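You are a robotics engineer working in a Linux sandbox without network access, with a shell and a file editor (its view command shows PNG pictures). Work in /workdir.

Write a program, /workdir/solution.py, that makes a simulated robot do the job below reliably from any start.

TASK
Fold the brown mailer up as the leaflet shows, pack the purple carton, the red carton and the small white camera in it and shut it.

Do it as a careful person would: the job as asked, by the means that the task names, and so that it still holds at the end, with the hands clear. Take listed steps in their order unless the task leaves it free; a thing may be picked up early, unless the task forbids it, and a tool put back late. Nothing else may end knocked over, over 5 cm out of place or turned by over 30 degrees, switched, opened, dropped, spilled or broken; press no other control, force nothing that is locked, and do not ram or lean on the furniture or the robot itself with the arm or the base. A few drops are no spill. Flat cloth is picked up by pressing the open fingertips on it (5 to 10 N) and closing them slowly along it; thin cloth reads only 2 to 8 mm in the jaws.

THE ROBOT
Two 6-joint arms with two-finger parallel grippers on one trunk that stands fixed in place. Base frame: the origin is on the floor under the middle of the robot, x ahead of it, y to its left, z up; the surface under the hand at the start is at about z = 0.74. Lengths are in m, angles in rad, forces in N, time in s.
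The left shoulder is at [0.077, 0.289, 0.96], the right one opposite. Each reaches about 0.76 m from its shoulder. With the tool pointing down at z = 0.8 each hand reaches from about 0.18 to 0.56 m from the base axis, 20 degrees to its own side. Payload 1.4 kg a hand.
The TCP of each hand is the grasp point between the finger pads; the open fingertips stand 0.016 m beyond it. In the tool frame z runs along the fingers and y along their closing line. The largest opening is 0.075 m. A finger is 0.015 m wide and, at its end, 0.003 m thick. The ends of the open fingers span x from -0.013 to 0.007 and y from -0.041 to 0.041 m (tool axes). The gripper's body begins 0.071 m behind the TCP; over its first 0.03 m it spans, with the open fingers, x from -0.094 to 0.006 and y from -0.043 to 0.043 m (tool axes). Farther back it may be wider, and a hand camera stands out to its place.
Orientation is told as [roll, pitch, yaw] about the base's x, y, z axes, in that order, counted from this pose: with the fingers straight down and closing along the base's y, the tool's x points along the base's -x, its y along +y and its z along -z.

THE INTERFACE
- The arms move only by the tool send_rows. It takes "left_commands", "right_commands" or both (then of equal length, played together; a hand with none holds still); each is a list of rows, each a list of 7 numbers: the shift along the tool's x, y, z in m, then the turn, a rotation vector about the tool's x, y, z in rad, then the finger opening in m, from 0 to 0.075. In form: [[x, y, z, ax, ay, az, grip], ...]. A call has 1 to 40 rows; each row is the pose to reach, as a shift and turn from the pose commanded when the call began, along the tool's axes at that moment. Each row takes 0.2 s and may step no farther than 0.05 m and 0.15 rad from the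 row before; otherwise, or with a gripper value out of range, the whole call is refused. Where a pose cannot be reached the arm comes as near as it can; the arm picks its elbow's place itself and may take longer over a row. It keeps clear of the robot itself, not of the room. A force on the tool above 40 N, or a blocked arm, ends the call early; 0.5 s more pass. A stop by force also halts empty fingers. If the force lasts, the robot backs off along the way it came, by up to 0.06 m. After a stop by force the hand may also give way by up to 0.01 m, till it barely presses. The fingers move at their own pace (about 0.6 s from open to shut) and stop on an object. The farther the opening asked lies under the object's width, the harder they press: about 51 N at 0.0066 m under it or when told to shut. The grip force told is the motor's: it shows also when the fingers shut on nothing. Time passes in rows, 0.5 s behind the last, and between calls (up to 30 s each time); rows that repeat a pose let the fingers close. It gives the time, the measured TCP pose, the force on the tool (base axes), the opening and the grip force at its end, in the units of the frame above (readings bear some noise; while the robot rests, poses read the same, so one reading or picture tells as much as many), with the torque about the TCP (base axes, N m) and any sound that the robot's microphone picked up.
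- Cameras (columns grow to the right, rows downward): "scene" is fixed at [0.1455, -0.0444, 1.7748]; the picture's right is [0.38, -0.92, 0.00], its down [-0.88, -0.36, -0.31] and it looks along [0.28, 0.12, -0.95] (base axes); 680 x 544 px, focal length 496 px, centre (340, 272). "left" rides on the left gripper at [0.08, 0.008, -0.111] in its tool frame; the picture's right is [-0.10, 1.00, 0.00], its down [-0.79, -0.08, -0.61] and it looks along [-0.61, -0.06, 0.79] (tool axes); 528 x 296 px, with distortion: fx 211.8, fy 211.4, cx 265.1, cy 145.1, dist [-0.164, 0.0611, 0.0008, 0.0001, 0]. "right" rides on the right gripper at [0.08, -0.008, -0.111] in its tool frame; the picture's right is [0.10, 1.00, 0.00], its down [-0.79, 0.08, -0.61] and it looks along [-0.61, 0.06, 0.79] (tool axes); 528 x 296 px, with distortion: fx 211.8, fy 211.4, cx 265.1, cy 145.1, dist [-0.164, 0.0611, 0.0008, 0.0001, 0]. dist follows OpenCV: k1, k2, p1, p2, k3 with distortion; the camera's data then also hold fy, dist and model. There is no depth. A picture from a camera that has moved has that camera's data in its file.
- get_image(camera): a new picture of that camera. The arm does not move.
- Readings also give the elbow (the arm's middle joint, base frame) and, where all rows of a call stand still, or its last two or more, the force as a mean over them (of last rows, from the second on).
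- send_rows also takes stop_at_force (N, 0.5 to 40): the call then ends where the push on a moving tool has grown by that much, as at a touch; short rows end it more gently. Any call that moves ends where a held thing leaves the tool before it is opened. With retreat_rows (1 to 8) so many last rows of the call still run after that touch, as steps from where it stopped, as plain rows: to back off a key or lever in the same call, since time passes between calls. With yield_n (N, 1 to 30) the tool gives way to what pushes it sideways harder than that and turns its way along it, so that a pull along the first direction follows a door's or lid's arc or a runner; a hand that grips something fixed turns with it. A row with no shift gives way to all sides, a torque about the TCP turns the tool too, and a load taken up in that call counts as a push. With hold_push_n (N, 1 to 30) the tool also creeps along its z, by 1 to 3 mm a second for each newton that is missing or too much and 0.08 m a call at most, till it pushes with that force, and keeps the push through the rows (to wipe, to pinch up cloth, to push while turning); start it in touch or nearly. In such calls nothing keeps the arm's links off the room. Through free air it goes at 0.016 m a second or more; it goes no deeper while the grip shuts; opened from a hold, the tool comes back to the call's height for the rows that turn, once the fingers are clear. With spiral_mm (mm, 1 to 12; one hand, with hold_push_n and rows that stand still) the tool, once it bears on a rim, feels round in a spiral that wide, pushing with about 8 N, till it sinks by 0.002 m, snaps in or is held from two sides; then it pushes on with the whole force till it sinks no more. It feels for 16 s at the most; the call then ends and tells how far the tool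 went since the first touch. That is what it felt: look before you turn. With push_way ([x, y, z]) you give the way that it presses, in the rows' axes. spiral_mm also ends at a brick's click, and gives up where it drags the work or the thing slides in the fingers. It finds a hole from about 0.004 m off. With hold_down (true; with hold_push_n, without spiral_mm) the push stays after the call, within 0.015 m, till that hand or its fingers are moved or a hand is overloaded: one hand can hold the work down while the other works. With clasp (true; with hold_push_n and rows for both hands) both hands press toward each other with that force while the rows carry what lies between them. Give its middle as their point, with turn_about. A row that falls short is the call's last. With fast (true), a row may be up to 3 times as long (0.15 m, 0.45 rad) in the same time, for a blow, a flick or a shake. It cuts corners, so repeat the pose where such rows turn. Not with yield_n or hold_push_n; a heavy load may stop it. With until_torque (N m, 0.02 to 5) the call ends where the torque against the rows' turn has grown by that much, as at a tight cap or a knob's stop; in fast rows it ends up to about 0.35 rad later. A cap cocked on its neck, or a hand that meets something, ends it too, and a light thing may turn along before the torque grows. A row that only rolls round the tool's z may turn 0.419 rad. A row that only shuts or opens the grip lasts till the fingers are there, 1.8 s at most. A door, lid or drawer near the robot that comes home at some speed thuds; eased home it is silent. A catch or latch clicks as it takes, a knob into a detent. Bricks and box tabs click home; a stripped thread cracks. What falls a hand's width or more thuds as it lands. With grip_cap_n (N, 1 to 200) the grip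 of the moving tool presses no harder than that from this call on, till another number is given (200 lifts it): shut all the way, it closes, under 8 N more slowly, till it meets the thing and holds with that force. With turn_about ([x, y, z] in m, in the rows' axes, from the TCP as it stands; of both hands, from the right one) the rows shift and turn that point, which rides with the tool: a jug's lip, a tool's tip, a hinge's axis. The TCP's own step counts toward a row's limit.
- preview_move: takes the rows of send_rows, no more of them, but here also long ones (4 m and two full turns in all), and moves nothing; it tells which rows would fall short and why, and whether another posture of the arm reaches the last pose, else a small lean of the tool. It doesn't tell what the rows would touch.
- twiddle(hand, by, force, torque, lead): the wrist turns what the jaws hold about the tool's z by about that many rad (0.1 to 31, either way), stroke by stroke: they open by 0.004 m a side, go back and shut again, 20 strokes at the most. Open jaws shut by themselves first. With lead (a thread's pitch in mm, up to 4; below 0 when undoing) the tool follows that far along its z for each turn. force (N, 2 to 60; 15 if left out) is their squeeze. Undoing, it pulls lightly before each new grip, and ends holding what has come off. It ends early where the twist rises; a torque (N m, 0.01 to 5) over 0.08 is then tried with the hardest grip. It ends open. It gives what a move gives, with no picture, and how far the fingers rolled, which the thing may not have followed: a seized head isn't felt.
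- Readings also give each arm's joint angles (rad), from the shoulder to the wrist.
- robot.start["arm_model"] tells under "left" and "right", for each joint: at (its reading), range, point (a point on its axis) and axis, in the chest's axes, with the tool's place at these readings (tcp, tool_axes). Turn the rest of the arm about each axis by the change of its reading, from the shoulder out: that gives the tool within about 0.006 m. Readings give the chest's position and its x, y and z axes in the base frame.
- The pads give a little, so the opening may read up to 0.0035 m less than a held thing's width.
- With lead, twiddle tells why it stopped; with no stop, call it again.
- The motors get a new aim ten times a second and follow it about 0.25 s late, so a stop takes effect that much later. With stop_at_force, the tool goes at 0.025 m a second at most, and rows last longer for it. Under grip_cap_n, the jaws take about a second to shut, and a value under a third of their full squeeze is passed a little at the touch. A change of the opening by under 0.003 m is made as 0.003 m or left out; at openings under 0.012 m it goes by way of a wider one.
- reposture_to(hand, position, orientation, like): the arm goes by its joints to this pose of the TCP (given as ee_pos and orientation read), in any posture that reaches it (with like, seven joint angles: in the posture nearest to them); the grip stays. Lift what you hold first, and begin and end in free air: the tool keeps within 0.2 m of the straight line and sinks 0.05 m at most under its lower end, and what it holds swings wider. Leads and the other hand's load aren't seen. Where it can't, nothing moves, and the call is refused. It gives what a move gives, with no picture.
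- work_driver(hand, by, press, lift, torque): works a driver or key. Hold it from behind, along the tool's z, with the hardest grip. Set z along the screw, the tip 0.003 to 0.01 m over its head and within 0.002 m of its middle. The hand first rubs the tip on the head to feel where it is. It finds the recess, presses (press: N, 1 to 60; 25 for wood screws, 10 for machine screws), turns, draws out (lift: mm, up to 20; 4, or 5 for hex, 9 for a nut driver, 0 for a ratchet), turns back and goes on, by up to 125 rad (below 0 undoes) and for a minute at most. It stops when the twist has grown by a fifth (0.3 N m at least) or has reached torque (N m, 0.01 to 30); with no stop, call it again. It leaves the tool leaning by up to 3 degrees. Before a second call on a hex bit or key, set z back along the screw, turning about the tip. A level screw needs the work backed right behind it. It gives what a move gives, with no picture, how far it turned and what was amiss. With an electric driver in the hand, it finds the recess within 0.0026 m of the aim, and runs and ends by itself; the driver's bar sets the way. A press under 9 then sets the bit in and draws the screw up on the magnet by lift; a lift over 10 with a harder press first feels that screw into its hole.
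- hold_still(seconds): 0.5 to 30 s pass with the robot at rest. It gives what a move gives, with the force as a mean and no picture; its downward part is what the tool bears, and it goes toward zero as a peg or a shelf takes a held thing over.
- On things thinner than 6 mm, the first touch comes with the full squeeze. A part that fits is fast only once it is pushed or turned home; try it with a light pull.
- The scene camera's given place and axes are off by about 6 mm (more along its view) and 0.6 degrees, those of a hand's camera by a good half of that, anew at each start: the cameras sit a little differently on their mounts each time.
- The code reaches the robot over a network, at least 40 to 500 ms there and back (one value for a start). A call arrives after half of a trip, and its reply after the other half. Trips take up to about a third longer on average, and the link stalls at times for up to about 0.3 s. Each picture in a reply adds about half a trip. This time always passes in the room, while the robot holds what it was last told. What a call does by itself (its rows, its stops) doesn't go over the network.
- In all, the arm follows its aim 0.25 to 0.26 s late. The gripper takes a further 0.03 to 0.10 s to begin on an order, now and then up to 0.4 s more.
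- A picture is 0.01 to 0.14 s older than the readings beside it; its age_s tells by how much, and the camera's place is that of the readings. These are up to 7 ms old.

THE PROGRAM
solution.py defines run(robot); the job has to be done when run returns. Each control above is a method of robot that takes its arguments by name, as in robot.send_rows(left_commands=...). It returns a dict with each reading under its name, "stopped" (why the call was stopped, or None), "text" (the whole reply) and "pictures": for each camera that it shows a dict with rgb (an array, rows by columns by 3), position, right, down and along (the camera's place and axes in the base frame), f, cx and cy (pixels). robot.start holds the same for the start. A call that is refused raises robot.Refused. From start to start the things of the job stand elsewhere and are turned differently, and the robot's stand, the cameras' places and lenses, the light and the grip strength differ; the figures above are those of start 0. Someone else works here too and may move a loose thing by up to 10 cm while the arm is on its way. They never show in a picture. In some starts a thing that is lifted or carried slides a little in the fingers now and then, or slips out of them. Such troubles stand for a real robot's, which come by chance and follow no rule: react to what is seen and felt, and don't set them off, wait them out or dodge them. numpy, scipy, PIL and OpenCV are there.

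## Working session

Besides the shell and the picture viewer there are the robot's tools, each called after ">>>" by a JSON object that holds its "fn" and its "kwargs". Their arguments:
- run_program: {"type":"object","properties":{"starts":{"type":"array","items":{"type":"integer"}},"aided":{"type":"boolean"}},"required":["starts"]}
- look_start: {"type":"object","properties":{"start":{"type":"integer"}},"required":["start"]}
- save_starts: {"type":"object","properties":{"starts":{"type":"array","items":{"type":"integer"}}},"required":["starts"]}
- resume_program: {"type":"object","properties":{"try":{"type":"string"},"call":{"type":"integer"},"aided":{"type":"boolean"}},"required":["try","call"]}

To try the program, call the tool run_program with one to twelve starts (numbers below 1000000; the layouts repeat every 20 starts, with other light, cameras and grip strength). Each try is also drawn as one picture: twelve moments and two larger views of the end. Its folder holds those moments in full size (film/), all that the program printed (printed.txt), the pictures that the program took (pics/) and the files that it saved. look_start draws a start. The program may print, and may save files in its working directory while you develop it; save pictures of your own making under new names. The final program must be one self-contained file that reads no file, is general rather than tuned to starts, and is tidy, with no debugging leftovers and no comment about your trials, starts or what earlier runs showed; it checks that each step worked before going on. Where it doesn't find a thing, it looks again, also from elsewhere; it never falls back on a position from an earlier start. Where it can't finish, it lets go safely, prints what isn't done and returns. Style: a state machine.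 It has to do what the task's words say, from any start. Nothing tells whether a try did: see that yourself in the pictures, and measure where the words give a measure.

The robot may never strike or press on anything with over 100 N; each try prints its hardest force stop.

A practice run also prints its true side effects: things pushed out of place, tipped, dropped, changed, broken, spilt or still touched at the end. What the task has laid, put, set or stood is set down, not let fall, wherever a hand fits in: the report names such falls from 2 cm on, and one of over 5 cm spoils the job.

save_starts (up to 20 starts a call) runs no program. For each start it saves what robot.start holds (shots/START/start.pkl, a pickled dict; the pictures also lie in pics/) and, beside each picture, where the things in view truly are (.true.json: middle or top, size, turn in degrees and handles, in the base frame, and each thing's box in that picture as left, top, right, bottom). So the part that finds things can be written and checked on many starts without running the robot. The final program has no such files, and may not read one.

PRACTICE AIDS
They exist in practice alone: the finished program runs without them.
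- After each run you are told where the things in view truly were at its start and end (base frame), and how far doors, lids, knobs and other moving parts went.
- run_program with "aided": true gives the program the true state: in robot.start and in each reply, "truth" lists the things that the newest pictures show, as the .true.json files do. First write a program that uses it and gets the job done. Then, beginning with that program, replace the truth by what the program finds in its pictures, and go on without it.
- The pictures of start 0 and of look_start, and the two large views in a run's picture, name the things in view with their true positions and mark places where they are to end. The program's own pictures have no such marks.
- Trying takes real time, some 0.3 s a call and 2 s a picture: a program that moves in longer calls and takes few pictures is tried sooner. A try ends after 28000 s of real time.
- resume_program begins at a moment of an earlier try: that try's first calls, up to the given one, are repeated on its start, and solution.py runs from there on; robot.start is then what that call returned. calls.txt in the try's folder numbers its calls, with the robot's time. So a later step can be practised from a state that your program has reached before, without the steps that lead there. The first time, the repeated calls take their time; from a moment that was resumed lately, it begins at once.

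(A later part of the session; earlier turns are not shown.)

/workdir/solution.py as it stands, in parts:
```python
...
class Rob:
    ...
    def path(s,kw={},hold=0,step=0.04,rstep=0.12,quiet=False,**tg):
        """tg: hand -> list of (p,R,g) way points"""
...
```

View /workdir/tmp/a.png

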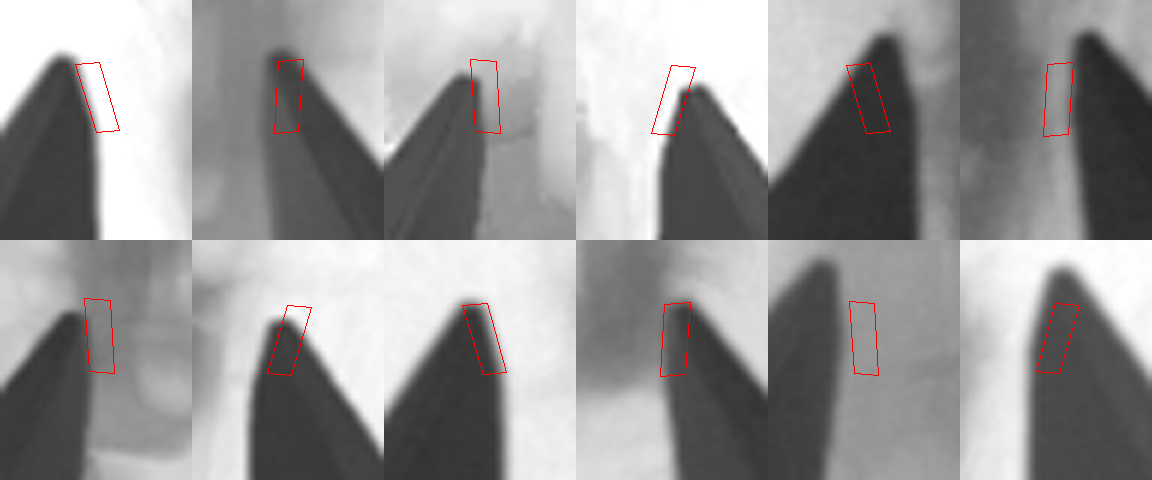

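```bash
cd /workdir && mkdir -p src && cat > src/a_base.py <<'E'
import cv2
import numpy as np
from scipy.ndimage import map_coordinates
from scipy.optimize import least_squares
from scipy.spatial.transform import Rotation

DEG = np.pi / 180
MM = 0.001
TABLE = 0.74
SIDES = {"left": 1, "right": -1}
DOWN = np.diag([-1.0, 1.0, -1.0])       # tool axes with the fingers straight down
JOINTS = [0, 1, 3, 4, 5, 6]             # the readings list a dummy joint at index 2


class Trouble(Exception):
    """A step did not work out."""


# ---------------------------------------------------------------- geometry

def rot(vector):
    return cv2.Rodrigues(np.asarray(vector, float))[0]


def rotvec(matrix):
    return Rotation.from_matrix(matrix).as_rotvec()


def rot_z(angle):
    return rot([0, 0, angle])


def unit(vector):
    vector = np.asarray(vector, float)
    return vector / np.linalg.norm(vector)


def pose(position=(0, 0, 0), axes=np.eye(3)):
    matrix = np.eye(4)
    matrix[:3, :3], matrix[:3, 3] = axes, position
    return matrix


def nudge(six):
    """The pose made of a shift and a rotation vector."""
    return pose(six[:3], rot(six[3:]))


def gap(a, b):
    """Shift and turn from pose a to pose b, in a's axes."""
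    return np.r_[a[:3, :3].T @ (b[:3, 3] - a[:3, 3]), rotvec(a[:3, :3].T @ b[:3, :3])]


def inverse(a):
    return pose(-a[:3, :3].T @ a[:3, 3], a[:3, :3].T)


def carry(a, points):
    return np.asarray(points, float) @ a[:3, :3].T + a[:3, 3]


def read_pose(reply, side):
    axes = Rotation.from_euler("xyz", reply[side + "_orientation"]).as_matrix() @ DOWN
    return pose(reply[side + "_ee_pos"], axes)


class Chain:
    """Kinematics of one arm."""

    def __init__(self, model, chest):
        self.at = np.array(model["at"])[JOINTS]
        self.range = np.array(model["range"])[JOINTS]
        self.points = np.array(model["point"])[JOINTS] + chest
        self.axes = np.array([unit(model["axis"][j]) for j in JOINTS])
        u, _, v = np.linalg.svd(np.array(model["tool_axes"]).T)
        self.tool = pose(np.array(model["tcp"]) + chest, u @ v)

    def links(self, q):
        frame, frames = np.eye(4), []
        for point, axis, angle in zip(self.points, self.axes, q - self.at):
            turn = rot(axis * angle)
            frame = frame @ pose(point - turn @ point, turn)
            frames.append(frame)
        return np.array(frames)

    def forward(self, q):
        return self.links(q)[-1] @ self.tool

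    def jacobian(self, q):
        frames = self.links(q)
        tool = frames[-1] @ self.tool
        axes = np.einsum("nij,nj->ni", frames[:, :3, :3], self.axes)
        points = np.einsum("nij,nj->ni", frames[:, :3, :3], self.points) + frames[:, :3, 3]
        return tool, np.vstack([np.cross(axes, tool[:3, 3] - points).T, axes.T])

    def solve(self, target, q):
        """Joint angles for a tool pose, found from q on; None if there are none."""
        q = np.array(q, float)
        for _ in range(60):
            tool, jac = self.jacobian(q)
            error = np.r_[target[:3, 3] - tool[:3, 3], tool[:3, :3] @ gap(tool, target)[3:]]
            if np.linalg.norm(error) < 1e-4:
                return q
            step = np.linalg.solve(jac.T @ jac + 1e-5 * np.eye(6), jac.T @ error)
            q += step * min(1, 0.4 / np.abs(step).max())
        return None

    def margin(self, q):
        return np.minimum(q - self.range[:, 0], self.range[:, 1] - q).min()
E
cat > src/b_arms.py <<'E'


# ---------------------------------------------------------------- arms

class Hand:
    """One arm, with what is known of the errors in its readings and of its friction."""

    def __init__(self, side, start):
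        self.side, self.sign = side, SIDES[side]
        self.chain = Chain(start["arm_model"][side], np.array([0, 0, 0.96]))
        self.offset = np.zeros(6)       # true joint angles less their readings
        self.mount = np.zeros(6)        # error of the camera's given place
        self.friction = np.array([0.011, 0.011, 0.011, 0.008, 0.008, 0.008])
        self.heading = np.zeros(6)      # the way each joint last moved
        self.grip = 0.075
        self.read(start)
        self.command, self.aim = self.told, self.joints

    def read(self, reply):
        self.told = read_pose(reply, self.side)
        self.joints = np.array(reply[self.side + "_joint angles"])[JOINTS]
        self.force = np.array(reply[self.side + "_ft_force"])
        self.width = reply[self.side + "_grip_width"]

    def true(self, joints):
        return self.chain.forward(joints + self.offset)

    @property
    def pose(self):
        return self.true(self.joints)

    @property
    def goal(self):
        return self.true(self.aim)

    def plan(self, targets):
        """Joint aims and commands for a list of true poses; a command leads its aim by the friction."""
        aim, heading, steps = self.aim, self.heading, []
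        for target in targets:
            q = self.chain.solve(target, aim + self.offset)
            if q is None or self.chain.margin(q - self.offset) < 0.012:
                raise Trouble(f"the {self.side} hand cannot reach {target[:3, 3].round(3)}")
            heading = np.clip(heading + (q - self.offset - aim) / 0.002, -1, 1)
            aim = q - self.offset
            steps.append((aim, heading, self.chain.forward(aim + self.friction * heading)))
        return steps


class Arms:
    """Moves the hands along true poses in the base frame."""

    def __init__(self, robot):
        self.robot = robot
        self.hands = {side: Hand(side, robot.start) for side in SIDES}
        self.reply = robot.start

    def take(self, reply):
        self.reply = reply
        for hand in self.hands.values():
            hand.read(reply)
        return reply

    def anchor(self, hand):
        """Make the commanded pose a known one. The hand must be in free air."""
        here = hand.told
        angles = Rotation.from_matrix(here[:3, :3] @ DOWN).as_euler("xyz")
        self.take(self.robot.reposture_to(hand=hand.side, position=here[:3, 3].tolist(), orientation=angles.tolist()))
        hand.command, hand.aim, hand.heading = here, hand.joints, np.zeros(6)

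    def move(self, paths, speed=0.2, rest=0, **options):
        """paths: hand -> list of (pose, opening). Returns why the move was stopped, or None."""
        legs = max(len(path) for path in paths.values())
        last = {hand: (hand.goal, hand.grip) for hand in paths}
        rows = {hand: [] for hand in paths}
        for leg in range(legs):
            ends = {hand: path[min(leg, len(path) - 1)] for hand, path in paths.items()}
            spans = {hand: gap(last[hand][0], ends[hand][0]) for hand in paths}
            count = max(max(np.linalg.norm(span[:3]) / (0.2 * speed), np.linalg.norm(span[3:]) / min(0.13, 1.5 * speed))
                        for span in spans.values())
            count = max(1, int(np.ceil(count - 0.02)))
            for hand, span in spans.items():
                start, opening = last[hand]
                rows[hand] += [(start @ nudge(span * f), opening + f * (ends[hand][1] - opening))
                               for f in np.arange(1, count + 1) / count]
            last = ends
        plans = {hand: hand.plan([target for target, _ in path]) for hand, path in rows.items()}
        plans = {hand: [(*step, opening) for step, (_, opening) in zip(plan, rows[hand])] for hand, plan in plans.items()}
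        plans = self.within_limits(plans)
        plans = {hand: plan + plan[-1:] * rest for hand, plan in plans.items()}
        for first in range(0, len(next(iter(plans.values()))), 40):
            commands = {}
            for hand, plan in plans.items():
                part = plan[first:first + 40]
                commands[hand.side + "_commands"] = [[*gap(hand.command, step[2]).tolist(), float(np.clip(step[3], 0, 0.075))]
                                                     for step in part]
                hand.aim, hand.heading, hand.command, hand.grip = part[-1]
            reply = self.take(self.robot.send_rows(**commands, **options))
            if reply["stopped"]:
                for hand in plans:
                    hand.command, hand.aim, hand.heading = hand.told, hand.joints, np.zeros(6)
                return reply["stopped"]
        return None

    @staticmethod
    def within_limits(plans):
        """Split the rows that step farther than a row may."""
        result = {hand: [] for hand in plans}
        before = {hand: hand.command for hand in plans}
        for steps in zip(*plans.values()):
            spans = [gap(before[hand], step[2]) for hand, step in zip(plans, steps)]
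            count = 1 + int(max(max(np.linalg.norm(s[:3]) / 0.049, np.linalg.norm(s[3:]) / 0.148) for s in spans))
            for hand, (aim, heading, command, opening), span in zip(plans, steps, spans):
                result[hand] += [(aim, heading, before[hand] @ nudge(span * (i + 1) / count), opening) for i in range(count)]
                before[hand] = command
        return result
E
cat > dev/dbg.py <<'E'


# ---------------------------------------------------------------- development only
import builtins, pickle, time
np.set_printoptions(precision=4, suppress=True, linewidth=200)
_LOG = open('out.txt', 'w')
def print(*a): builtins.print(*a, file=_LOG, flush=True)
def tool(az, tilt, yaw):
    return rot(np.array([np.sin(az * DEG), -np.cos(az * DEG), 0]) * tilt * DEG) @ rot_z(yaw * DEG) @ DOWN
E
cat > dev/e5.py <<'E'
def run(robot):
    A=Arms(robot); L,R=A.hands['left'],A.hands['right']; log=[]
    for h in (L,R): A.anchor(h)
    A.move({h:[(pose([0.28,h.sign*0.2,0.95],DOWN),0.075)] for h in (L,R)})
    T={}
    for c in('scene','left','right'):
        for t in robot.get_image(camera=c)['truth']: T[t['name']]=t
    m=T['brown mailer']; B=pose([*m['centre'][:2],TABLE],rot_z((m['yaw']+90)*DEG))
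    rng=np.random.default_rng(1)
    for h,o in((L,R),(R,L)):
        s=h.sign
        A.move({o:[(pose([0.26,o.sign*0.33,0.98],DOWN),0.075)]})
        for u,v,z,az,tilt,yaw in [(0,100,180,0,0,0),(20,120,100,0,0,0),(60,60,90,0,0,-45),(60,60,90,0,0,45),(100,130,60,-90,20,-70),(100,130,60,-90,45,-70),(100,130,60,-90,40,0),(100,60,60,-60,40,0),(100,0,60,-30,40,0),(200,60,80,0,30,0),(200,60,80,-20,30,-60),(0,150,60,0,15,-30),(0,200,60,90,15,0),(-20,130,80,90,25,0),(-60,130,60,0,0,0),(-60,130,60,0,0,-80),(-40,-30,70,-60,20,-60),(0,-60,70,-60,30,-20),(80,0,70,-60,10,0),(0,100,180,0,0,0)]:
            P=B@pose(np.array([u,s*v,z])*MM,tool(s*az,tilt,s*yaw))
            try: A.move({h:[(P,0.075)]},rest=0)
            except Trouble as e: print(e,(u,v,z,az,tilt,yaw)); continue
            e=h.joints-h.aim
            print(h.side,np.round(e*1000),np.round(h.heading,1),np.round((h.pose[:3,3]-P[:3,3])*1000,1),h.force)
            r=robot.get_image(camera=h.side)
            for t in r['truth']: T[t['name']]=t
            log.append(dict(cam=h.side,pic=r['pictures'][h.side],last={k:v for k,v in r.items() if k not in('pictures','text')},aim=h.aim,heading=h.heading,cmd=h.command,joints=h.joints,truth=r['truth']))
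    pickle.dump((robot.start['arm_model'],T,log),open('log.pkl','wb'))
E
cat src/a_base.py src/b_arms.py dev/dbg.py dev/e5.py > solution.py
```

```text
(no output)
```

>>> {"fn": "run_program", "kwargs": {"starts": [11,16,7], "aided": true}}

```text
start 11: the program ran to its end; ended at 89 s after 88 calls; force stops 0; side effects: none; picture: runs/008_start11/film.png
truly, at the start (base frame, m): brown mailer middle [0.369, 0.002, 0.741], turned -92.0 degrees; purple carton middle [0.495, -0.225, 0.748], turned -86.0 degrees; brown mailer inside top [0.373, 0.002, 0.743], turned -92.0 degrees; red carton middle [0.634, -0.232, 0.748], turned -119.0 degrees; small white camera middle [0.483, 0.225, 0.754], turned -85.0 degrees; brown mailer right wall top middle [0.363, -0.176, 0.741], turned to 0.0 degrees (shut 90.0, open 0.0); brown mailer right inner wall middle [0.362, -0.214, 0.741], turned to 0.0 degrees (shut 90.0, open 0.0); brown mailer left front ear middle [0.277, 0.133, 0.741], turned to -0.0 degrees (shut 90.0, open 0.0); brown mailer right outer wall middle [0.364, -0.137, 0.741], turned to 0.0 degrees (shut 90.0, open 0.0); brown mailer left outer wall middle [0.373, 0.141, 0.741], turned to 0.0 degrees (shut 90.0, open 0.0); brown mailer left wall top middle [0.375, 0.18, 0.741], turned to 0.0 degrees (shut 90.0, open 0.0); brown mailer left inner wall middle [0.376, 0.218, 0.741], turned to 0.0 degrees (shut 90.0, open 0.0); brown mailer right front ear middle [0.269, -0.122, 0.741], turned to -0.0 degrees (shut 90.0, open 0.0); brown mailer right back ear middle [0.46, -0.129, 0.741], turned to 0.0 degrees (shut 90.0, open 0.0); brown mailer front wall middle [0.272, 0.005, 0.741], turned to 0.0 degrees (shut 90.0, open 0.0);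 travel bottle middle [0.495, -0.32, 0.782], turned -115.0 degrees
truly, at the end (base frame, m): brown mailer middle [0.369, 0.002, 0.741], turned -92.0 degrees; purple carton middle [0.495, -0.225, 0.748], turned -86.0 degrees; brown mailer inside top [0.373, 0.002, 0.743], turned -92.0 degrees; red carton middle [0.634, -0.232, 0.748], turned -119.0 degrees; small white camera middle [0.483, 0.225, 0.754], turned -85.0 degrees; brown mailer right outer wall middle [0.364, -0.137, 0.741], turned to 0.0 degrees (shut 90.0, open 0.0); brown mailer right wall top middle [0.363, -0.176, 0.741], turned to 0.0 degrees (shut 90.0, open 0.0); brown mailer right back ear middle [0.46, -0.129, 0.741], turned to 0.0 degrees (shut 90.0, open 0.0); brown mailer right front ear middle [0.269, -0.122, 0.741], turned to -0.0 degrees (shut 90.0, open 0.0); brown mailer right inner wall middle [0.362, -0.214, 0.741], turned to 0.0 degrees (shut 90.0, open 0.0); brown mailer back wall middle [0.466, -0.001, 0.741], turned to -0.0 degrees (shut 90.0, open 0.0); brown mailer front wall middle [0.272, 0.005, 0.741], turned to 0.0 degrees (shut 90.0, open 0.0); teal t-shirt middle [0.374, 0.393, 0.775], its own corners (two of the hem, then the upper outer ends) [[0.367, 0.466, 0.746], [0.351, 0.438, 0.745], [0.39, 0.334, 0.748], [0.334, 0.489, 0.745]], the middle of its top edge [0.39, 0.442, 0.788], 20% lying open; brown mailer right lid wing middle [0.557, -0.123, 0.741], turned to 0.0 degrees (shut 90.0, open 0.0); laundry tray middle [0.355, 0.4, 0.751], turned -90.0 degrees; brown mailer lid middle [0.561, -0.004, 0.741], turned to -0.0 degrees (shut 90.0, open 0.0)
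truly, parts that move: brown mailer right wall top turns from 90 (shut) to 0 (open) degrees: 0 at the start, 0 to 0 on the way, 0 at the end; brown mailer right inner wall turns from 90 (shut) to 0 (open) degrees: 0 at the start, 0 to 0 on the way, 0 at the end; brown mailer left front ear turns from 90 (shut) to 0 (open) degrees: -0 at the start, -0 to -0 on the way, -0 at the end; brown mailer right outer wall turns from 90 (shut) to 0 (open) degrees: 0 at the start, 0 to 0 on the way, 0 at the end; brown mailer left outer wall turns from 90 (shut) to 0 (open) degrees: 0 at the start, 0 to 0 on the way, 0 at the end; brown mailer left wall top turns from 90 (shut) to 0 (open) degrees: 0 at the start, 0 to 0 on the way, 0 at the end; brown mailer left inner wall turns from 90 (shut) to 0 (open) degrees: 0 at the start, 0 to 0 on the way, 0 at the end; brown mailer right front ear turns from 90 (shut) to 0 (open) degrees: -0 at the start, -0 to -0 on the way, -0 at the end

start 16: the program ran to its end; ended at 109 s after 88 calls; force stops 0; side effects: none; picture: runs/008_start16/film.png
truly, at the start (base frame, m): brown mailer middle [0.357, 0.079, 0.741], turned -91.0 degrees; purple carton middle [0.481, -0.14, 0.748], turned -76.0 degrees; brown mailer inside top [0.361, 0.079, 0.743], turned -91.0 degrees; red carton middle [0.599, -0.141, 0.748], turned -76.0 degrees; small white camera middle [0.5, 0.323, 0.754], turned -99.0 degrees; travel bottle middle [0.445, -0.336, 0.782], turned -90.0 degrees; brown mailer left outer wall middle [0.36, 0.218, 0.741], turned to 0.0 degrees (shut 90.0, open 0.0); folded red t-shirt middle [0.303, -0.308, 0.771], turned -89.0 degrees; brown mailer left wall top middle [0.361, 0.257, 0.741], turned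 to 0.0 degrees (shut 90.0, open 0.0); brown mailer left front ear middle [0.265, 0.209, 0.741], turned to -0.0 degrees (shut 90.0, open 0.0); brown mailer left inner wall middle [0.362, 0.295, 0.741], turned to 0.0 degrees (shut 90.0, open 0.0); folded yellow t-shirt middle [0.301, -0.305, 0.75], turned -91.0 degrees; travel bottle middle [0.503, -0.336, 0.782], turned -65.0 degrees; brown mailer left back ear middle [0.456, 0.204, 0.741], turned to 0.0 degrees (shut 90.0, open 0.0); travel bottle middle [0.445, -0.278, 0.782], turned -65.0 degrees; brown mailer front wall middle [0.26, 0.082, 0.741], turned to 0.0 degrees (shut 90.0, open 0.0)
truly, at the end (base frame, m): brown mailer middle [0.357, 0.079, 0.741], turned -91.0 degrees; purple carton middle [0.481, -0.14, 0.748], turned -76.0 degrees; brown mailer inside top [0.361, 0.079, 0.743], turned -91.0 degrees; red carton middle [0.599, -0.141, 0.748], turned -76.0 degrees; small white camera middle [0.5, 0.323, 0.754], turned -99.0 degrees; brown mailer right outer wall middle [0.353, -0.06, 0.741], turned to 0.0 degrees (shut 90.0, open 0.0); brown mailer right wall top middle [0.352, -0.099, 0.741], turned to 0.0 degrees (shut 90.0, open 0.0); brown mailer right back ear middle [0.449, -0.051, 0.741], turned to 0.0 degrees (shut 90.0, open 0.0); brown mailer right front ear middle [0.258, -0.046, 0.741], turned to -0.0 degrees (shut 90.0, open 0.0); brown mailer right inner wall middle [0.351, -0.137, 0.741], turned to 0.0 degrees (shut 90.0, open 0.0); brown mailer back wall middle [0.454, 0.077, 0.741], turned to -0.0 degrees (shut 90.0, open 0.0); brown mailer front wall middle [0.26, 0.082, 0.741], turned to 0.0 degrees (shut 90.0, open 0.0); travel bottle middle [0.445, -0.22, 0.782], turned -116.0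 degrees; brown mailer right lid wing middle [0.547, -0.044, 0.741], turned to 0.0 degrees (shut 90.0, open 0.0); brown mailer left inner wall middle [0.362, 0.295, 0.741], turned to 0.0 degrees (shut 90.0, open 0.0); brown mailer left front ear middle [0.265, 0.209, 0.741], turned to -0.0 degrees (shut 90.0, open 0.0)
truly, parts that move: brown mailer left outer wall turns from 90 (shut) to 0 (open) degrees: 0 at the start, 0 to 0 on the way, 0 at the end; brown mailer left wall top turns from 90 (shut) to 0 (open) degrees: 0 at the start, 0 to 0 on the way, 0 at the end; brown mailer left front ear turns from 90 (shut) to 0 (open) degrees: -0 at the start, -0 to -0 on the way, -0 at the end; brown mailer left inner wall turns from 90 (shut) to 0 (open) degrees: 0 at the start, 0 to 0 on the way, 0 at the end; brown mailer left back ear turns from 90 (shut) to 0 (open) degrees: 0 at the start, 0 to 0 on the way, 0 at the end; brown mailer front wall turns from 90 (shut) to 0 (open) degrees: 0 at the start, 0 to 0 on the way, 0 at the end; brown mailer right inner wall turns from 90 (shut) to 0 (open) degrees: 0 at the start, 0 to 0 on the way, 0 at the end; brown mailer right wall top turns from 90 (shut) to 0 (open) degrees: 0 at the start, 0 to 0 on the way, 0 at the end

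start 7: the program ran to its end; ended at 86 s after 88 calls; force stops 0; side effects: none; picture: runs/008_start7/film.png
truly, at the start (base frame, m): brown mailer middle [0.314, -0.009, 0.741], turned -104.0 degrees; purple carton middle [0.52, -0.245, 0.748], turned -90.0 degrees; brown mailer inside top [0.318, -0.01, 0.743], turned -104.0 degrees; red carton middle [0.638, -0.212, 0.748], turned -94.0 degrees; small white camera middle [0.527, 0.215, 0.754], turned -93.0 degrees; brown mailer left outer wall middle [0.348, 0.125, 0.741], turned to 0.0 degrees (shut 90.0, open 0.0); brown mailer left front ear middle [0.252, 0.138, 0.741], turned to -0.0 degrees (shut 90.0, open 0.0); brown mailer left wall top middle [0.357, 0.163, 0.741], turned to 0.0 degrees (shut 90.0, open 0.0); brown mailer left inner wall middle [0.366, 0.2, 0.741], turned to 0.0 degrees (shut 90.0, open 0.0); brown mailer right outer wall middle [0.28, -0.144, 0.741], turned to 0.0 degrees (shut 90.0, open 0.0); brown mailer right wall top middle [0.271, -0.182, 0.741], turned to 0.0 degrees (shut 90.0, open 0.0); brown mailer left back ear middle [0.438, 0.091, 0.741], turned to 0.0 degrees (shut 90.0, open 0.0); brown mailer front wall middle [0.22, 0.014, 0.741], turned to 0.0 degrees (shut 90.0, open 0.0); brown mailer right inner wall middle [0.261, -0.219, 0.741], turned to 0.0 degrees (shut 90.0, open 0.0); brown mailer right back ear middle [0.376, -0.156, 0.741], turned to 0.0 degrees (shut 90.0, open 0.0); brown mailer right front ear middle [0.19, -0.11, 0.741], turned to -0.0 degrees (shut 90.0, open 0.0)
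truly, at the end (base frame, m): brown mailer middle [0.314, -0.009, 0.741], turned -104.0 degrees; purple carton middle [0.52, -0.245, 0.748], turned -90.0 degrees; brown mailer inside top [0.318, -0.01, 0.743], turned -104.0 degrees; red carton middle [0.638, -0.212, 0.748], turned -94.0 degrees; small white camera middle [0.527, 0.215, 0.754], turned -93.0 degrees; brown mailer right outer wall middle [0.28, -0.144, 0.741], turned to 0.0 degrees (shut 90.0, open 0.0); brown mailer right wall top middle [0.271, -0.182, 0.741], turned to 0.0 degrees (shut 90.0, open 0.0); brown mailer right back ear middle [0.376, -0.156, 0.741], turned to 0.0 degrees (shut 90.0, open 0.0); brown mailer right front ear middle [0.19, -0.11, 0.741], turned to -0.0 degrees (shut 90.0, open 0.0); brown mailer right inner wall middle [0.261, -0.219, 0.741], turned to 0.0 degrees (shut 90.0, open 0.0); brown mailer back wall middle [0.408, -0.033, 0.741], turned to -0.0 degrees (shut 90.0, open 0.0); brown mailer front wall middle [0.22, 0.014, 0.741], turned to 0.0 degrees (shut 90.0, open 0.0); teal t-shirt middle [0.374, 0.393, 0.775], its own corners (two of the hem, then the upper outer ends) [[0.367, 0.466, 0.746], [0.351, 0.438, 0.745], [0.39, 0.334, 0.748], [0.334, 0.489, 0.745]], the middle of its top edge [0.39, 0.442, 0.788], 20% lying open; brown mailer right lid wing middle [0.472, -0.171, 0.741], turned to 0.0 degrees (shut 90.0, open 0.0); laundry tray middle [0.355, 0.4, 0.751], turned -90.0 degrees; brown mailer lid middle [0.501, -0.056, 0.741], turned to -0.0 degrees (shut 90.0, open 0.0)
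truly, parts that move: brown mailer left outer wall turns from 90 (shut) to 0 (open) degrees: 0 at the start, 0 to 0 on the way, 0 at the end; brown mailer left front ear turns from 90 (shut) to 0 (open) degrees: -0 at the start, -0 to -0 on the way, -0 at the end; brown mailer left wall top turns from 90 (shut) to 0 (open) degrees: 0 at the start, 0 to 0 on the way, 0 at the end; brown mailer left inner wall turns from 90 (shut) to 0 (open) degrees: 0 at the start, 0 to 0 on the way, 0 at the end; brown mailer right outer wall turns from 90 (shut) to 0 (open) degrees: 0 at the start, 0 to 0 on the way, 0 at the end; brown mailer right wall top turns from 90 (shut) to 0 (open) degrees: 0 at the start, 0 to 0 on the way, 0 at the end; brown mailer left back ear turns from 90 (shut) to 0 (open) degrees: 0 at the start, 0 to 0 on the way, 0 at the end; brown mailer front wall turns from 90 (shut) to 0 (open) degrees: 0 at the start, 0 to 0 on the way, 0 at the end
```

```bash
cd /workdir && head -22 runs/008_start11/out.txt; grep -h cannot runs/008*/out.txt; python3 - <<'E'
import pickle,numpy as np
np.set_printoptions(precision=1,suppress=True,linewidth=200)
for s in(11,16,7):
    am,T,log=pickle.load(open(f'/workdir/runs/008_start{s}/log.pkl','rb'))
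    for h in('left','right'):
        e=np.array([l['joints']-l['aim'] for l in log if l['cam']==h])*1000; hd=np.array([l['heading'] for l in log if l['cam']==h])
        c=np.array([np.polyfit(hd[:,j],e[:,j],1) for j in range(6)])
        print(s,h,'slope',c[:,0],'bias',c[:,1],'res',(e-c[:,0]*hd-c[:,1]).std(0))
E
```

```text
left [ 8. -3.  4. -6. -7.  2.] [ 1.  1. -1.  1. -1.  1.] [-1.7 -3.6  0. ] [-3.2  2.3 -2.1]
left [-3. -3.  5. -6. -4.  1.] [-1.  1.  1. -1. -1. -1.] [0.3 0.4 0. ] [ 0.7 -0.4  2.8]
left [ 8. -7.  7. -8. -9.  2.] [ 1.  1. -1.  1. -1. -1.] [-2.1 -4.5  1. ] [-3.7  2.3 -1.1]
left [-6.  9.  2. -3. -7. -2.] [-1. -1.  1. -1. -1.  1.] [-0.3  1.6 -4. ] [ 3.4 -1.8 -0.7]
left [-10.  -2.  -3.   6.  -0.  -0.] [-1.  1. -1.  1. -1. -1.] [1.6 4.  1.6] [-3.5  1.1 -0.2]
left [-5.  8.  8. -7.  5.  4.] [-1.  1.  1. -1. -1. -1.] [-1.7  3.1 -5.4] [ 2.1 -0.3  0.5]
left [-7. -3. -3.  4.  2. -0.] [-1.  1. -1.  1.  1.  1.] [1.7 3.  1.7] [-3.5 -0.9  0.6]
left [ 7. 10. -3.  1. -2.  4.] [ 1. -1.  1. -1.  1.  1.] [-2.6 -3.1 -3.4] [ 3.4 -1.7 -0.2]
left [ 6.  7. -2.  5.  3.  3.] [ 1.  1. -1. -1.  1.  1.] [-2.7 -1.4 -3.3] [-2.4  2.1  1.8]
left [-11. -13.  27. -14.  -3.  -2.] [-1.  1. -1.  1.  1. -1.] [-0.   6.1 -0.9] [-5.7  2.5 -0.3]
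left [ 9.  9.  2. -3. -5. -2.] [ 1. -1.  1. -1. -1. -1.] [-3.5 -4.4 -5.5] [ 2.9 -1.8  0.3]
left [-9.  5.  7. -8. -2.  2.] [-1.  -1.   1.  -1.  -0.4  1. ] [-0.5  3.3 -3.2] [ 2.2 -1.9 -0.4]
left [-5. -4.  2. -0. -2. -2.] [-1.  1. -1.  1.  1.  1.] [0.4 1.3 1. ] [-3.1  1.1  0.6]
left [ 8. -7.  8. -7. -1. -1.] [ 1.  1. -1.  1.  1.  1.] [-1.5 -2.3  0.4] [-1.6  1.6 -0.1]
left [-7.  1.  2. -2.  2.  2.] [-1. -1.  1. -1. -1. -1.] [ 0.8  2.2 -0.8] [ 1.8 -1.1 -0.1]
left [ 9.  4.  7. -6. -7.  3.] [ 1. -1.  1. -1. -1. -1.] [-3.8 -2.1 -2.5] [ 0.2  0.6 -0.7]
left [ 7.  0. -6.  1.  2. -1.] [ 1.  1. -1. -1.  1.  1.] [-0.8 -3.   1.3] [-2.2  2.4  0.1]
left [-6. -3.  3. -4. -3. -3.] [-1.   1.   0.8 -1.  -1.   1. ] [2.1 1.4 0.8] [ 1.1 -0.4  0.6]
left [-5. -1. -0. -2.  4. -3.] [-1.  1. -1.  1.  1.  1.] [2.5 2.4 0.2] [-4.1  3.8 -0.5]
left [-10.   5.   2.   1.  -2.  -5.] [-1. -1.  1.  1.  1. -1.] [ 0.8  3.4 -2.2] [ 3.  -1.6  0. ]
right [ 8. -7.  3.  1.  5.  3.] [ 1.  1. -1.  1.  1.  1.] [-2.   1.5  1.6] [-1.  -1.4 -0.6]
right [-7. -3.  2.  2.  7.  2.] [-1.  1.  1. -1.  1. -1.] [ 0.8 -3.6  0.6] [-0.3  1.2  1.3]
11 left slope [ 7.2 -4.3  0.1 -0.1  1.7 -0.2] bias [ 0.4  1.9  3.5 -2.9 -1.6  0.1] res [1.9 4.5 6.7 4.9 3.5 2.5]
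11 right slope [ 7.  -3.8 -0.2 -1.6  2.7  0.3] bias [ 0.6  0.5  3.3 -0.9  0.5  0. ] res [1.1 4.7 7.  5.1 3.1 2.4]
16 left slope [ 5.1 -2.5  1.1  1.3 -0.  -1.4] bias [ 1.6 -1.5  2.1  1.5  1.2  1.3] res [2.4 4.3 7.2 7.3 3.2 3.1]
16 right slope [ 5.9 -2.6 -1.5 -0.5  1.9  0.4] bias [ 0.3  1.   0.3  1.5 -0.8 -0.7] res [ 2.8  9.5 15.7  9.3  6.   3.9]
7 left slope [ 5.8 -4.4  0.5  1.1  1.8  0.4] bias [ 0.3  0.2  0.6  1.1  0.5 -0.5] res [2.4 4.7 6.  4.3 3.9 2.3]
7 right slope [ 8.5  2.1  1.3 -4.2  2.8  0.5] bias [-12.1   0.6   2.9   1.5   5.3  22.7] res [20.7 11.7 17.9  8.9 12.5 42.6]
```

```bash
cd /workdir && cat > tmp/fr.py <<'E'
import pickle,numpy as np
exec(open('/workdir/src/a_base.py').read())
np.set_printoptions(precision=1,suppress=True,linewidth=200)
for s in(11,16):
    am,T,log=pickle.load(open(f'/workdir/runs/008_start{s}/log.pkl','rb'))
    for h in('left',):
        ch=Chain(am[h],np.array([0,0,.96]))
        for l in log:
            if l['cam']!=h: continue
            told=read_pose(l['last'],h); q2=ch.solve(told,l['joints']); qc=ch.solve(l['cmd'],l['aim'])
            print(s,h,'q',np.round(l['joints'],2).tolist(),'fkerr',(q2-l['joints'])*1000,'lag',(qc-q2)*1000,l['heading'].astype(int))
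E
python3 tmp/fr.py | cut -c1-200; sed -n 22,42p runs/008_start7/out.txt | cut -c1-150; grep -n -i "short\|reach" runs/008_start7/calls.txt | head; sed -n 50,56p runs/008_start7/calls.txt
```

```text
right [-10.   2.  -0.  -1.   5.  -6.] [-1.  1.  1. -1.  1. -1.] [ 2.  -3.5 -0.9] [0.  1.  1.2]
right [ 7.  0. -6.  7.  9. -5.] [ 1.  1. -1.  1.  1. -1.] [-0.5  0.7  1.2] [ 1.1  0.7 -0.6]
right [-3.  3.  5. -2.  9.  5.] [-1. -1.  1. -1.  1.  1.] [ 0.3 -3.  -2.3] [ 2.5  1.  -0.4]
right [-6.  3.  4.  5. -0.  1.] [-1.  -0.7  1.   1.  -1.  -1. ] [-2.3 -2.9 -1.8] [ 2.9  1.4 -0.3]
right [-5. -2.  3.  6.  0. -7.] [-1.   0.1  1.  -1.  -1.  -1. ] [-1.1 -2.2 -0.3] [ 1.9 -0.2 -0.2]
right [-6.  1. -3.  2.  3. -1.] [-1.  1. -1.  1.  1.  1.] [ 1.5 -2.3 -0.2] [0.  0.1 0. ]
right [ 3. -3.  4. 10. -4.  1.] [ 1. -1.  1. -1.  1.  1.] [-3.7  0.3 -0.7] [ 1.3 -0.4  0.1]
right [ 4. -4.  6. -3.  0.  4.] [ 1.  1. -1.  1.  1.  1.] [-1.7  0.8  0.3] [-1.8 -1.4  0.7]
right [-13.  -3.   8.  -9.  -7.  -5.] [-1.  1. -1.  1.  1. -1.] [ 1.6 -4.6 -0.3] [-3.4 -2.  -0.3]
right [ 4.  6.  1.  1. -4.  1.] [ 1. -1.  1. -1. -1. -1.] [-2.2  1.8 -3.2] [ 0.2 -0.2  0.7]
right [ 0. -5.  4.  3. -4. -6.] [ 1. -1.  1.  1. -1.  1.] [-1.7 -0.8  0.4] [ 2.4  1.4 -0.4]
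right [-3. -2.  4. -2.  3. -0.] [-1.  1. -1.  1. -1.  1.] [-0.4 -1.4 -0.2] [-1.9 -0.9 -0.5]
right [ 6. -1. -2. -1.  2. -3.] [ 1.  1. -1.  1.  1.  1.] [0.1 1.5 0.4] [-1.  -1.2  1.4]
right [-9.  1. -3.  0. -2. -1.] [-1. -1.  1. -1. -1. -1.] [ 2.2 -0.7  0.3] [ 2.2  1.6 -0.7]
right [-16.   6.  -8.   8.  -7. 126.] [ 1.  -1.   1.  -0.3 -1.  -1. ] [-2.5  1.1  0.2] [ 1.1  0.  -0.6]
right [-49.  31. -44.  28.  29.  86.] [ 1.  1. -1. -1.  1.  1.] [20.8 -7.  -1.6] [-1.9 -4.   0.9]
right [-55.  28.  -0.   8.  48.  83.] [-1.   1.   1.  -1.   0.3  1. ] [ 20.4 -21.4 -12.3] [ 1.   0.2 -0.1]
right [-67. -24.  54. -27.  18.  82.] [-1.  1. -1.  1. -1.  1.] [ 12.3 -26.5  -3.1] [-3.6 -1.   1.2]
right [-49. -19.  38.  -3.  10.  97.] [-1. -1.  1.  1.  1. -1.] [  3.3 -14.   -3.3] [ 1.6  0.6 -1.2]
50 47.7 s get_image
51 49.0 s send_rows
52 49.0 s get_image
53 51.3 s send_rows
54 51.3 s get_image
55 54.8 s send_rows
56 54.8 s get_imageTraceback (most recent call last):
  File "/workdir/tmp/fr.py", line 10, in <module>
    told=read_pose(l['last'],h); q2=ch.solve(told,l['joints']); qc=ch.solve(l['cmd'],l['aim'])
  File "<string>", line 63, in read_pose
KeyError: 'left_orientation'
```

```bash
cd /workdir && cat > tmp/fr.py <<'E'
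import pickle,numpy as np
exec(open('/workdir/src/a_base.py').read())
np.set_printoptions(precision=1,suppress=True,linewidth=200)
for s in(11,16):
    am,T,log=pickle.load(open(f'/workdir/runs/008_start{s}/log.pkl','rb'))
    for h in('left',):
        ch=Chain(am[h],np.array([0,0,.96])); X0=None
        for l in log:
            if l['cam']!=h: continue
            p=l['pic']; C=pose(p['position'],np.array([p['right'],p['down'],p['along']]).T)
            X=inverse(ch.forward(l['joints']))@C
            if X0 is None: X0=X
            qc=ch.solve(l['cmd'],l['aim'])
            print(s,'q',np.round(l['joints'][1:4],2).tolist(),'lag',np.round((qc-l['joints'])*1000).astype(int),l['heading'].astype(int),gap(X0,X)*1000)
print(l['last'].keys())
E
python3 tmp/fr.py | cut -c1-200
```

```text
11 q [0.55, 1.37, 1.23] lag [  3  14 -15  14  -1   6] [ 1  1 -1  1  0  1] [ 0.  0.  0.  0.  0. -0.]
11 q [0.66, 1.52, 0.97] lag [-8 14  6 -2 -4 -9] [-1  1  1 -1  0 -1] [ 0.2 -0.   0.8  0.9  0.6 -0.6]
11 q [0.95, 1.03, 1.16] lag [  3  18 -18  16   1 -10] [ 1  1 -1  1  0 -1] [-0.5  0.   1.   2.3  1.5 -1. ]
11 q [0.83, 1.28, 1.04] lag [ -6 -20   9  -5  -1  10] [-1 -1  1 -1  0  1] [ 0.2  0.2  0.7  1.4  1.  -3.3]
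11 q [0.82, 1.37, 0.84] lag [-1 13 -8  2 -8 -8] [-1  1 -1  1 -1 -1] [ 0.2  0.   1.4  1.7 -0.6  0.2]
11 q [0.8, 1.54, 0.65] lag [ -6   3   3  -1 -13 -12] [-1  1  1 -1 -1 -1] [0.9 0.  0.4 0.3 1.7 0.7]
11 q [0.94, 1.33, 0.78] lag [-4 14 -8  4  5  8] [-1  1 -1  1  1  1] [ 0.6 -0.5  0.7  2.5  0.4 -1.9]
11 q [0.71, 1.78, 0.1] lag [  4 -21  14  -9  10   4] [ 1 -1  1 -1  1  1] [ 0.1 -0.9  0.1  2.9  0.1 -1.5]
11 q [0.68, 1.81, -0.04] lag [  5   4  -9 -13   5   5] [ 1  1 -1 -1  1  1] [-0.8 -0.3 -0.2  1.5 -3.  -1.3]
11 q [1.0, 1.02, 0.64] lag [  0  24 -38  22  11  -6] [-1  1 -1  1  1 -1] [ 0.3  0.8  1.3  0.4  0.5 -0.2]
11 q [0.96, 1.13, 0.54] lag [  2 -20   9  -6  -3  -6] [ 1 -1  1 -1 -1 -1] [0.2 0.1 0.7 1.2 0.4 0.2]
11 q [0.46, 2.03, 0.43] lag [ -2 -16   4   0  -1   6] [-1 -1  1 -1  0  1] [-0.1  0.3  0.2  0.5  0.6 -0.2]
11 q [0.65, 1.73, 0.85] lag [ -6  15 -13   8  10  10] [-1  1 -1  1  1  1] [ 0.4 -0.   0.7  0.8  1.3 -1.6]
11 q [0.76, 1.5, 1.13] lag [  3  18 -19  15   9   9] [ 1  1 -1  1  1  1] [-0.1  0.2 -0.2  0.2  1.5  0. ]
11 q [0.48, 1.99, 0.67] lag [ -4 -12   9  -6 -10 -10] [-1 -1  1 -1 -1 -1] [ 0.4 -1.2  0.8  2.9  0.  -0. ]
11 q [0.46, 2.03, 0.65] lag [  2 -15   5  -2  -1 -11] [ 1 -1  1 -1  0 -1] [ 0.1  0.1  0.8  2.8 -0.8 -0.4]
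11 q [0.58, 1.76, 0.45] lag [ 4 11 -5 -9  6  9] [ 1  1 -1 -1  1  1] [-0.1  0.   0.6  1.  -0.8 -0.6]
11 q [0.64, 1.74, 0.26] lag [-5 14  6 -4 -5 11] [-1  1  0 -1 -1  1] [ 0.1  0.2  0.7 -0.8  1.  -1.4]
11 q [1.01, 1.0, 0.98] lag [ -6  11 -10  10   4  11] [-1  1 -1  1  1  1] [ 1.1  0.5  0.6  0.5  3.  -2.2]
11 q [0.55, 1.36, 1.23] lag [ -1 -16   9   7  10  -3] [-1 -1  1  1  1 -1] [ 0.  -0.6  0.7  3.7  1.7  1. ]
16 q [0.37, 1.61, 1.15] lag [-12   8   1 -14   4 -16] [-1  1 -1 -1  0 -1] [ 0.  0.  0.  0. -0. -0.]
16 q [0.5, 1.76, 0.87] lag [-6 22 -4  2  4 -9] [-1  1  1 -1  0 -1] [-0.  -0.3  0.   2.4  1.8 -1.2]
16 q [0.73, 1.43, 0.99] lag [  5  19 -17   6   2  -8] [ 1  1 -1  1  0 -1] [ 0.4 -0.1 -0.2  3.1 -1.5 -1.3]
16 q [0.66, 1.57, 0.92] lag [ -4 -18  13  -8   2  13] [-1 -1  1 -1  0  1] [ 0.1 -0.5 -0.5  1.5  0.5  0.5]
16 q [0.71, 1.57, 0.8] lag [ -5  15 -11   6  -8 -11] [-1  1 -1  1 -1 -1] [ 0.3 -0.1 -0.6  2.4 -0.7 -3.4]
16 q [0.75, 1.61, 0.79] lag [ -9  14 -14   5 -17 -11] [-1  1 -1  1 -1 -1] [ 0.3 -0.7 -0.5 -1.8 -2.7 -4.3]
16 q [0.9, 1.41, 0.87] lag [-6 16 -9  5 11  9] [-1  1 -1  1  1  1] [ 0.3 -0.6 -0.   3.7  1.2 -1.2]
16 q [0.62, 1.92, 0.12] lag [  3 -17  22 -18   7   6] [ 1 -1  1 -1  1  1] [-0.  -1.5 -0.6  1.7  4.3 -1.1]
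16 q [0.53, 2.06, -0.14] lag [  2 -12  15 -21   5   6] [ 1 -1  1 -1  1  1] [ 0.3 -1.2 -0.4  1.3  0.8 -0.1]
16 q [0.8, 1.39, 0.45] lag [ -6  19 -26  14  11  -4] [-1  1 -1  1  1 -1] [ 0.6  0.7 -0.2  3.   5.2  0.4]
16 q [0.77, 1.48, 0.37] lag [  5 -13  -3   3  -8  -9] [ 1 -1  1 -1 -1 -1] [ 0.2  0.1 -0.3  0.9 -1.4 -0.2]
16 q [0.31, 2.23, 0.36] lag [-11  -8  13  -8   5   6] [-1 -1  1  1  1  1] [ 0.  -0.  -0.1  1.5 -0.6 -2.7]
16 q [0.52, 1.94, 0.73] lag [ -8  15 -14   3   6  10] [-1  1 -1  1  1  1] [-0.5  0.1 -0.5 -0.2  4.1 -3.8]
16 q [0.58, 1.81, 0.94] lag [  3   4 -10  17  12   6] [ 1  1 -1  1  1  1] [-1.1  0.4 -1.5  0.8  0.1  2.6]
16 q [0.35, 2.2, 0.59] lag [ -8 -12   5   0 -11 -12] [-1 -1  1 -1 -1 -1] [-0.1 -0.2 -0.5  2.3  0.4  0.3]
16 q [0.29, 2.28, 0.57] lag [  4 -10   5  -5  -6  -9] [ 1 -1  1 -1  0 -1] [ 0.3  0.1 -0.1  1.1 -2.7 -2.3]
16 q [0.38, 2.08, 0.35] lag [  7  14  -7 -15  -2   9] [ 1  1 -1 -1  0  1] [ 0.3  0.1  0.5 -1.4 -3.2 -1.8]
16 q [0.46, 2.03, 0.16] lag [-3 13 -5 -7 -5 11] [-1  1  0 -1 -1  1] [ 0.1 -0.3 -0.4  2.8 -1.5 -1.4]
16 q [0.78, 1.41, 0.81] lag [ -9  21 -14   1   6   5] [-1  1 -1  1  1  1] [ 0.2 -0.1  0.1  3.1  1.2 -1.9]
16 q [0.37, 1.63, 1.15] lag [-12  -8   6   2  10 -17] [-1 -1  1  1  1 -1] [-0.  -0.2 -0.5  1.7  0.1 -0.6]
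dict_keys(['stopped', 'taken', 'truth'])
```

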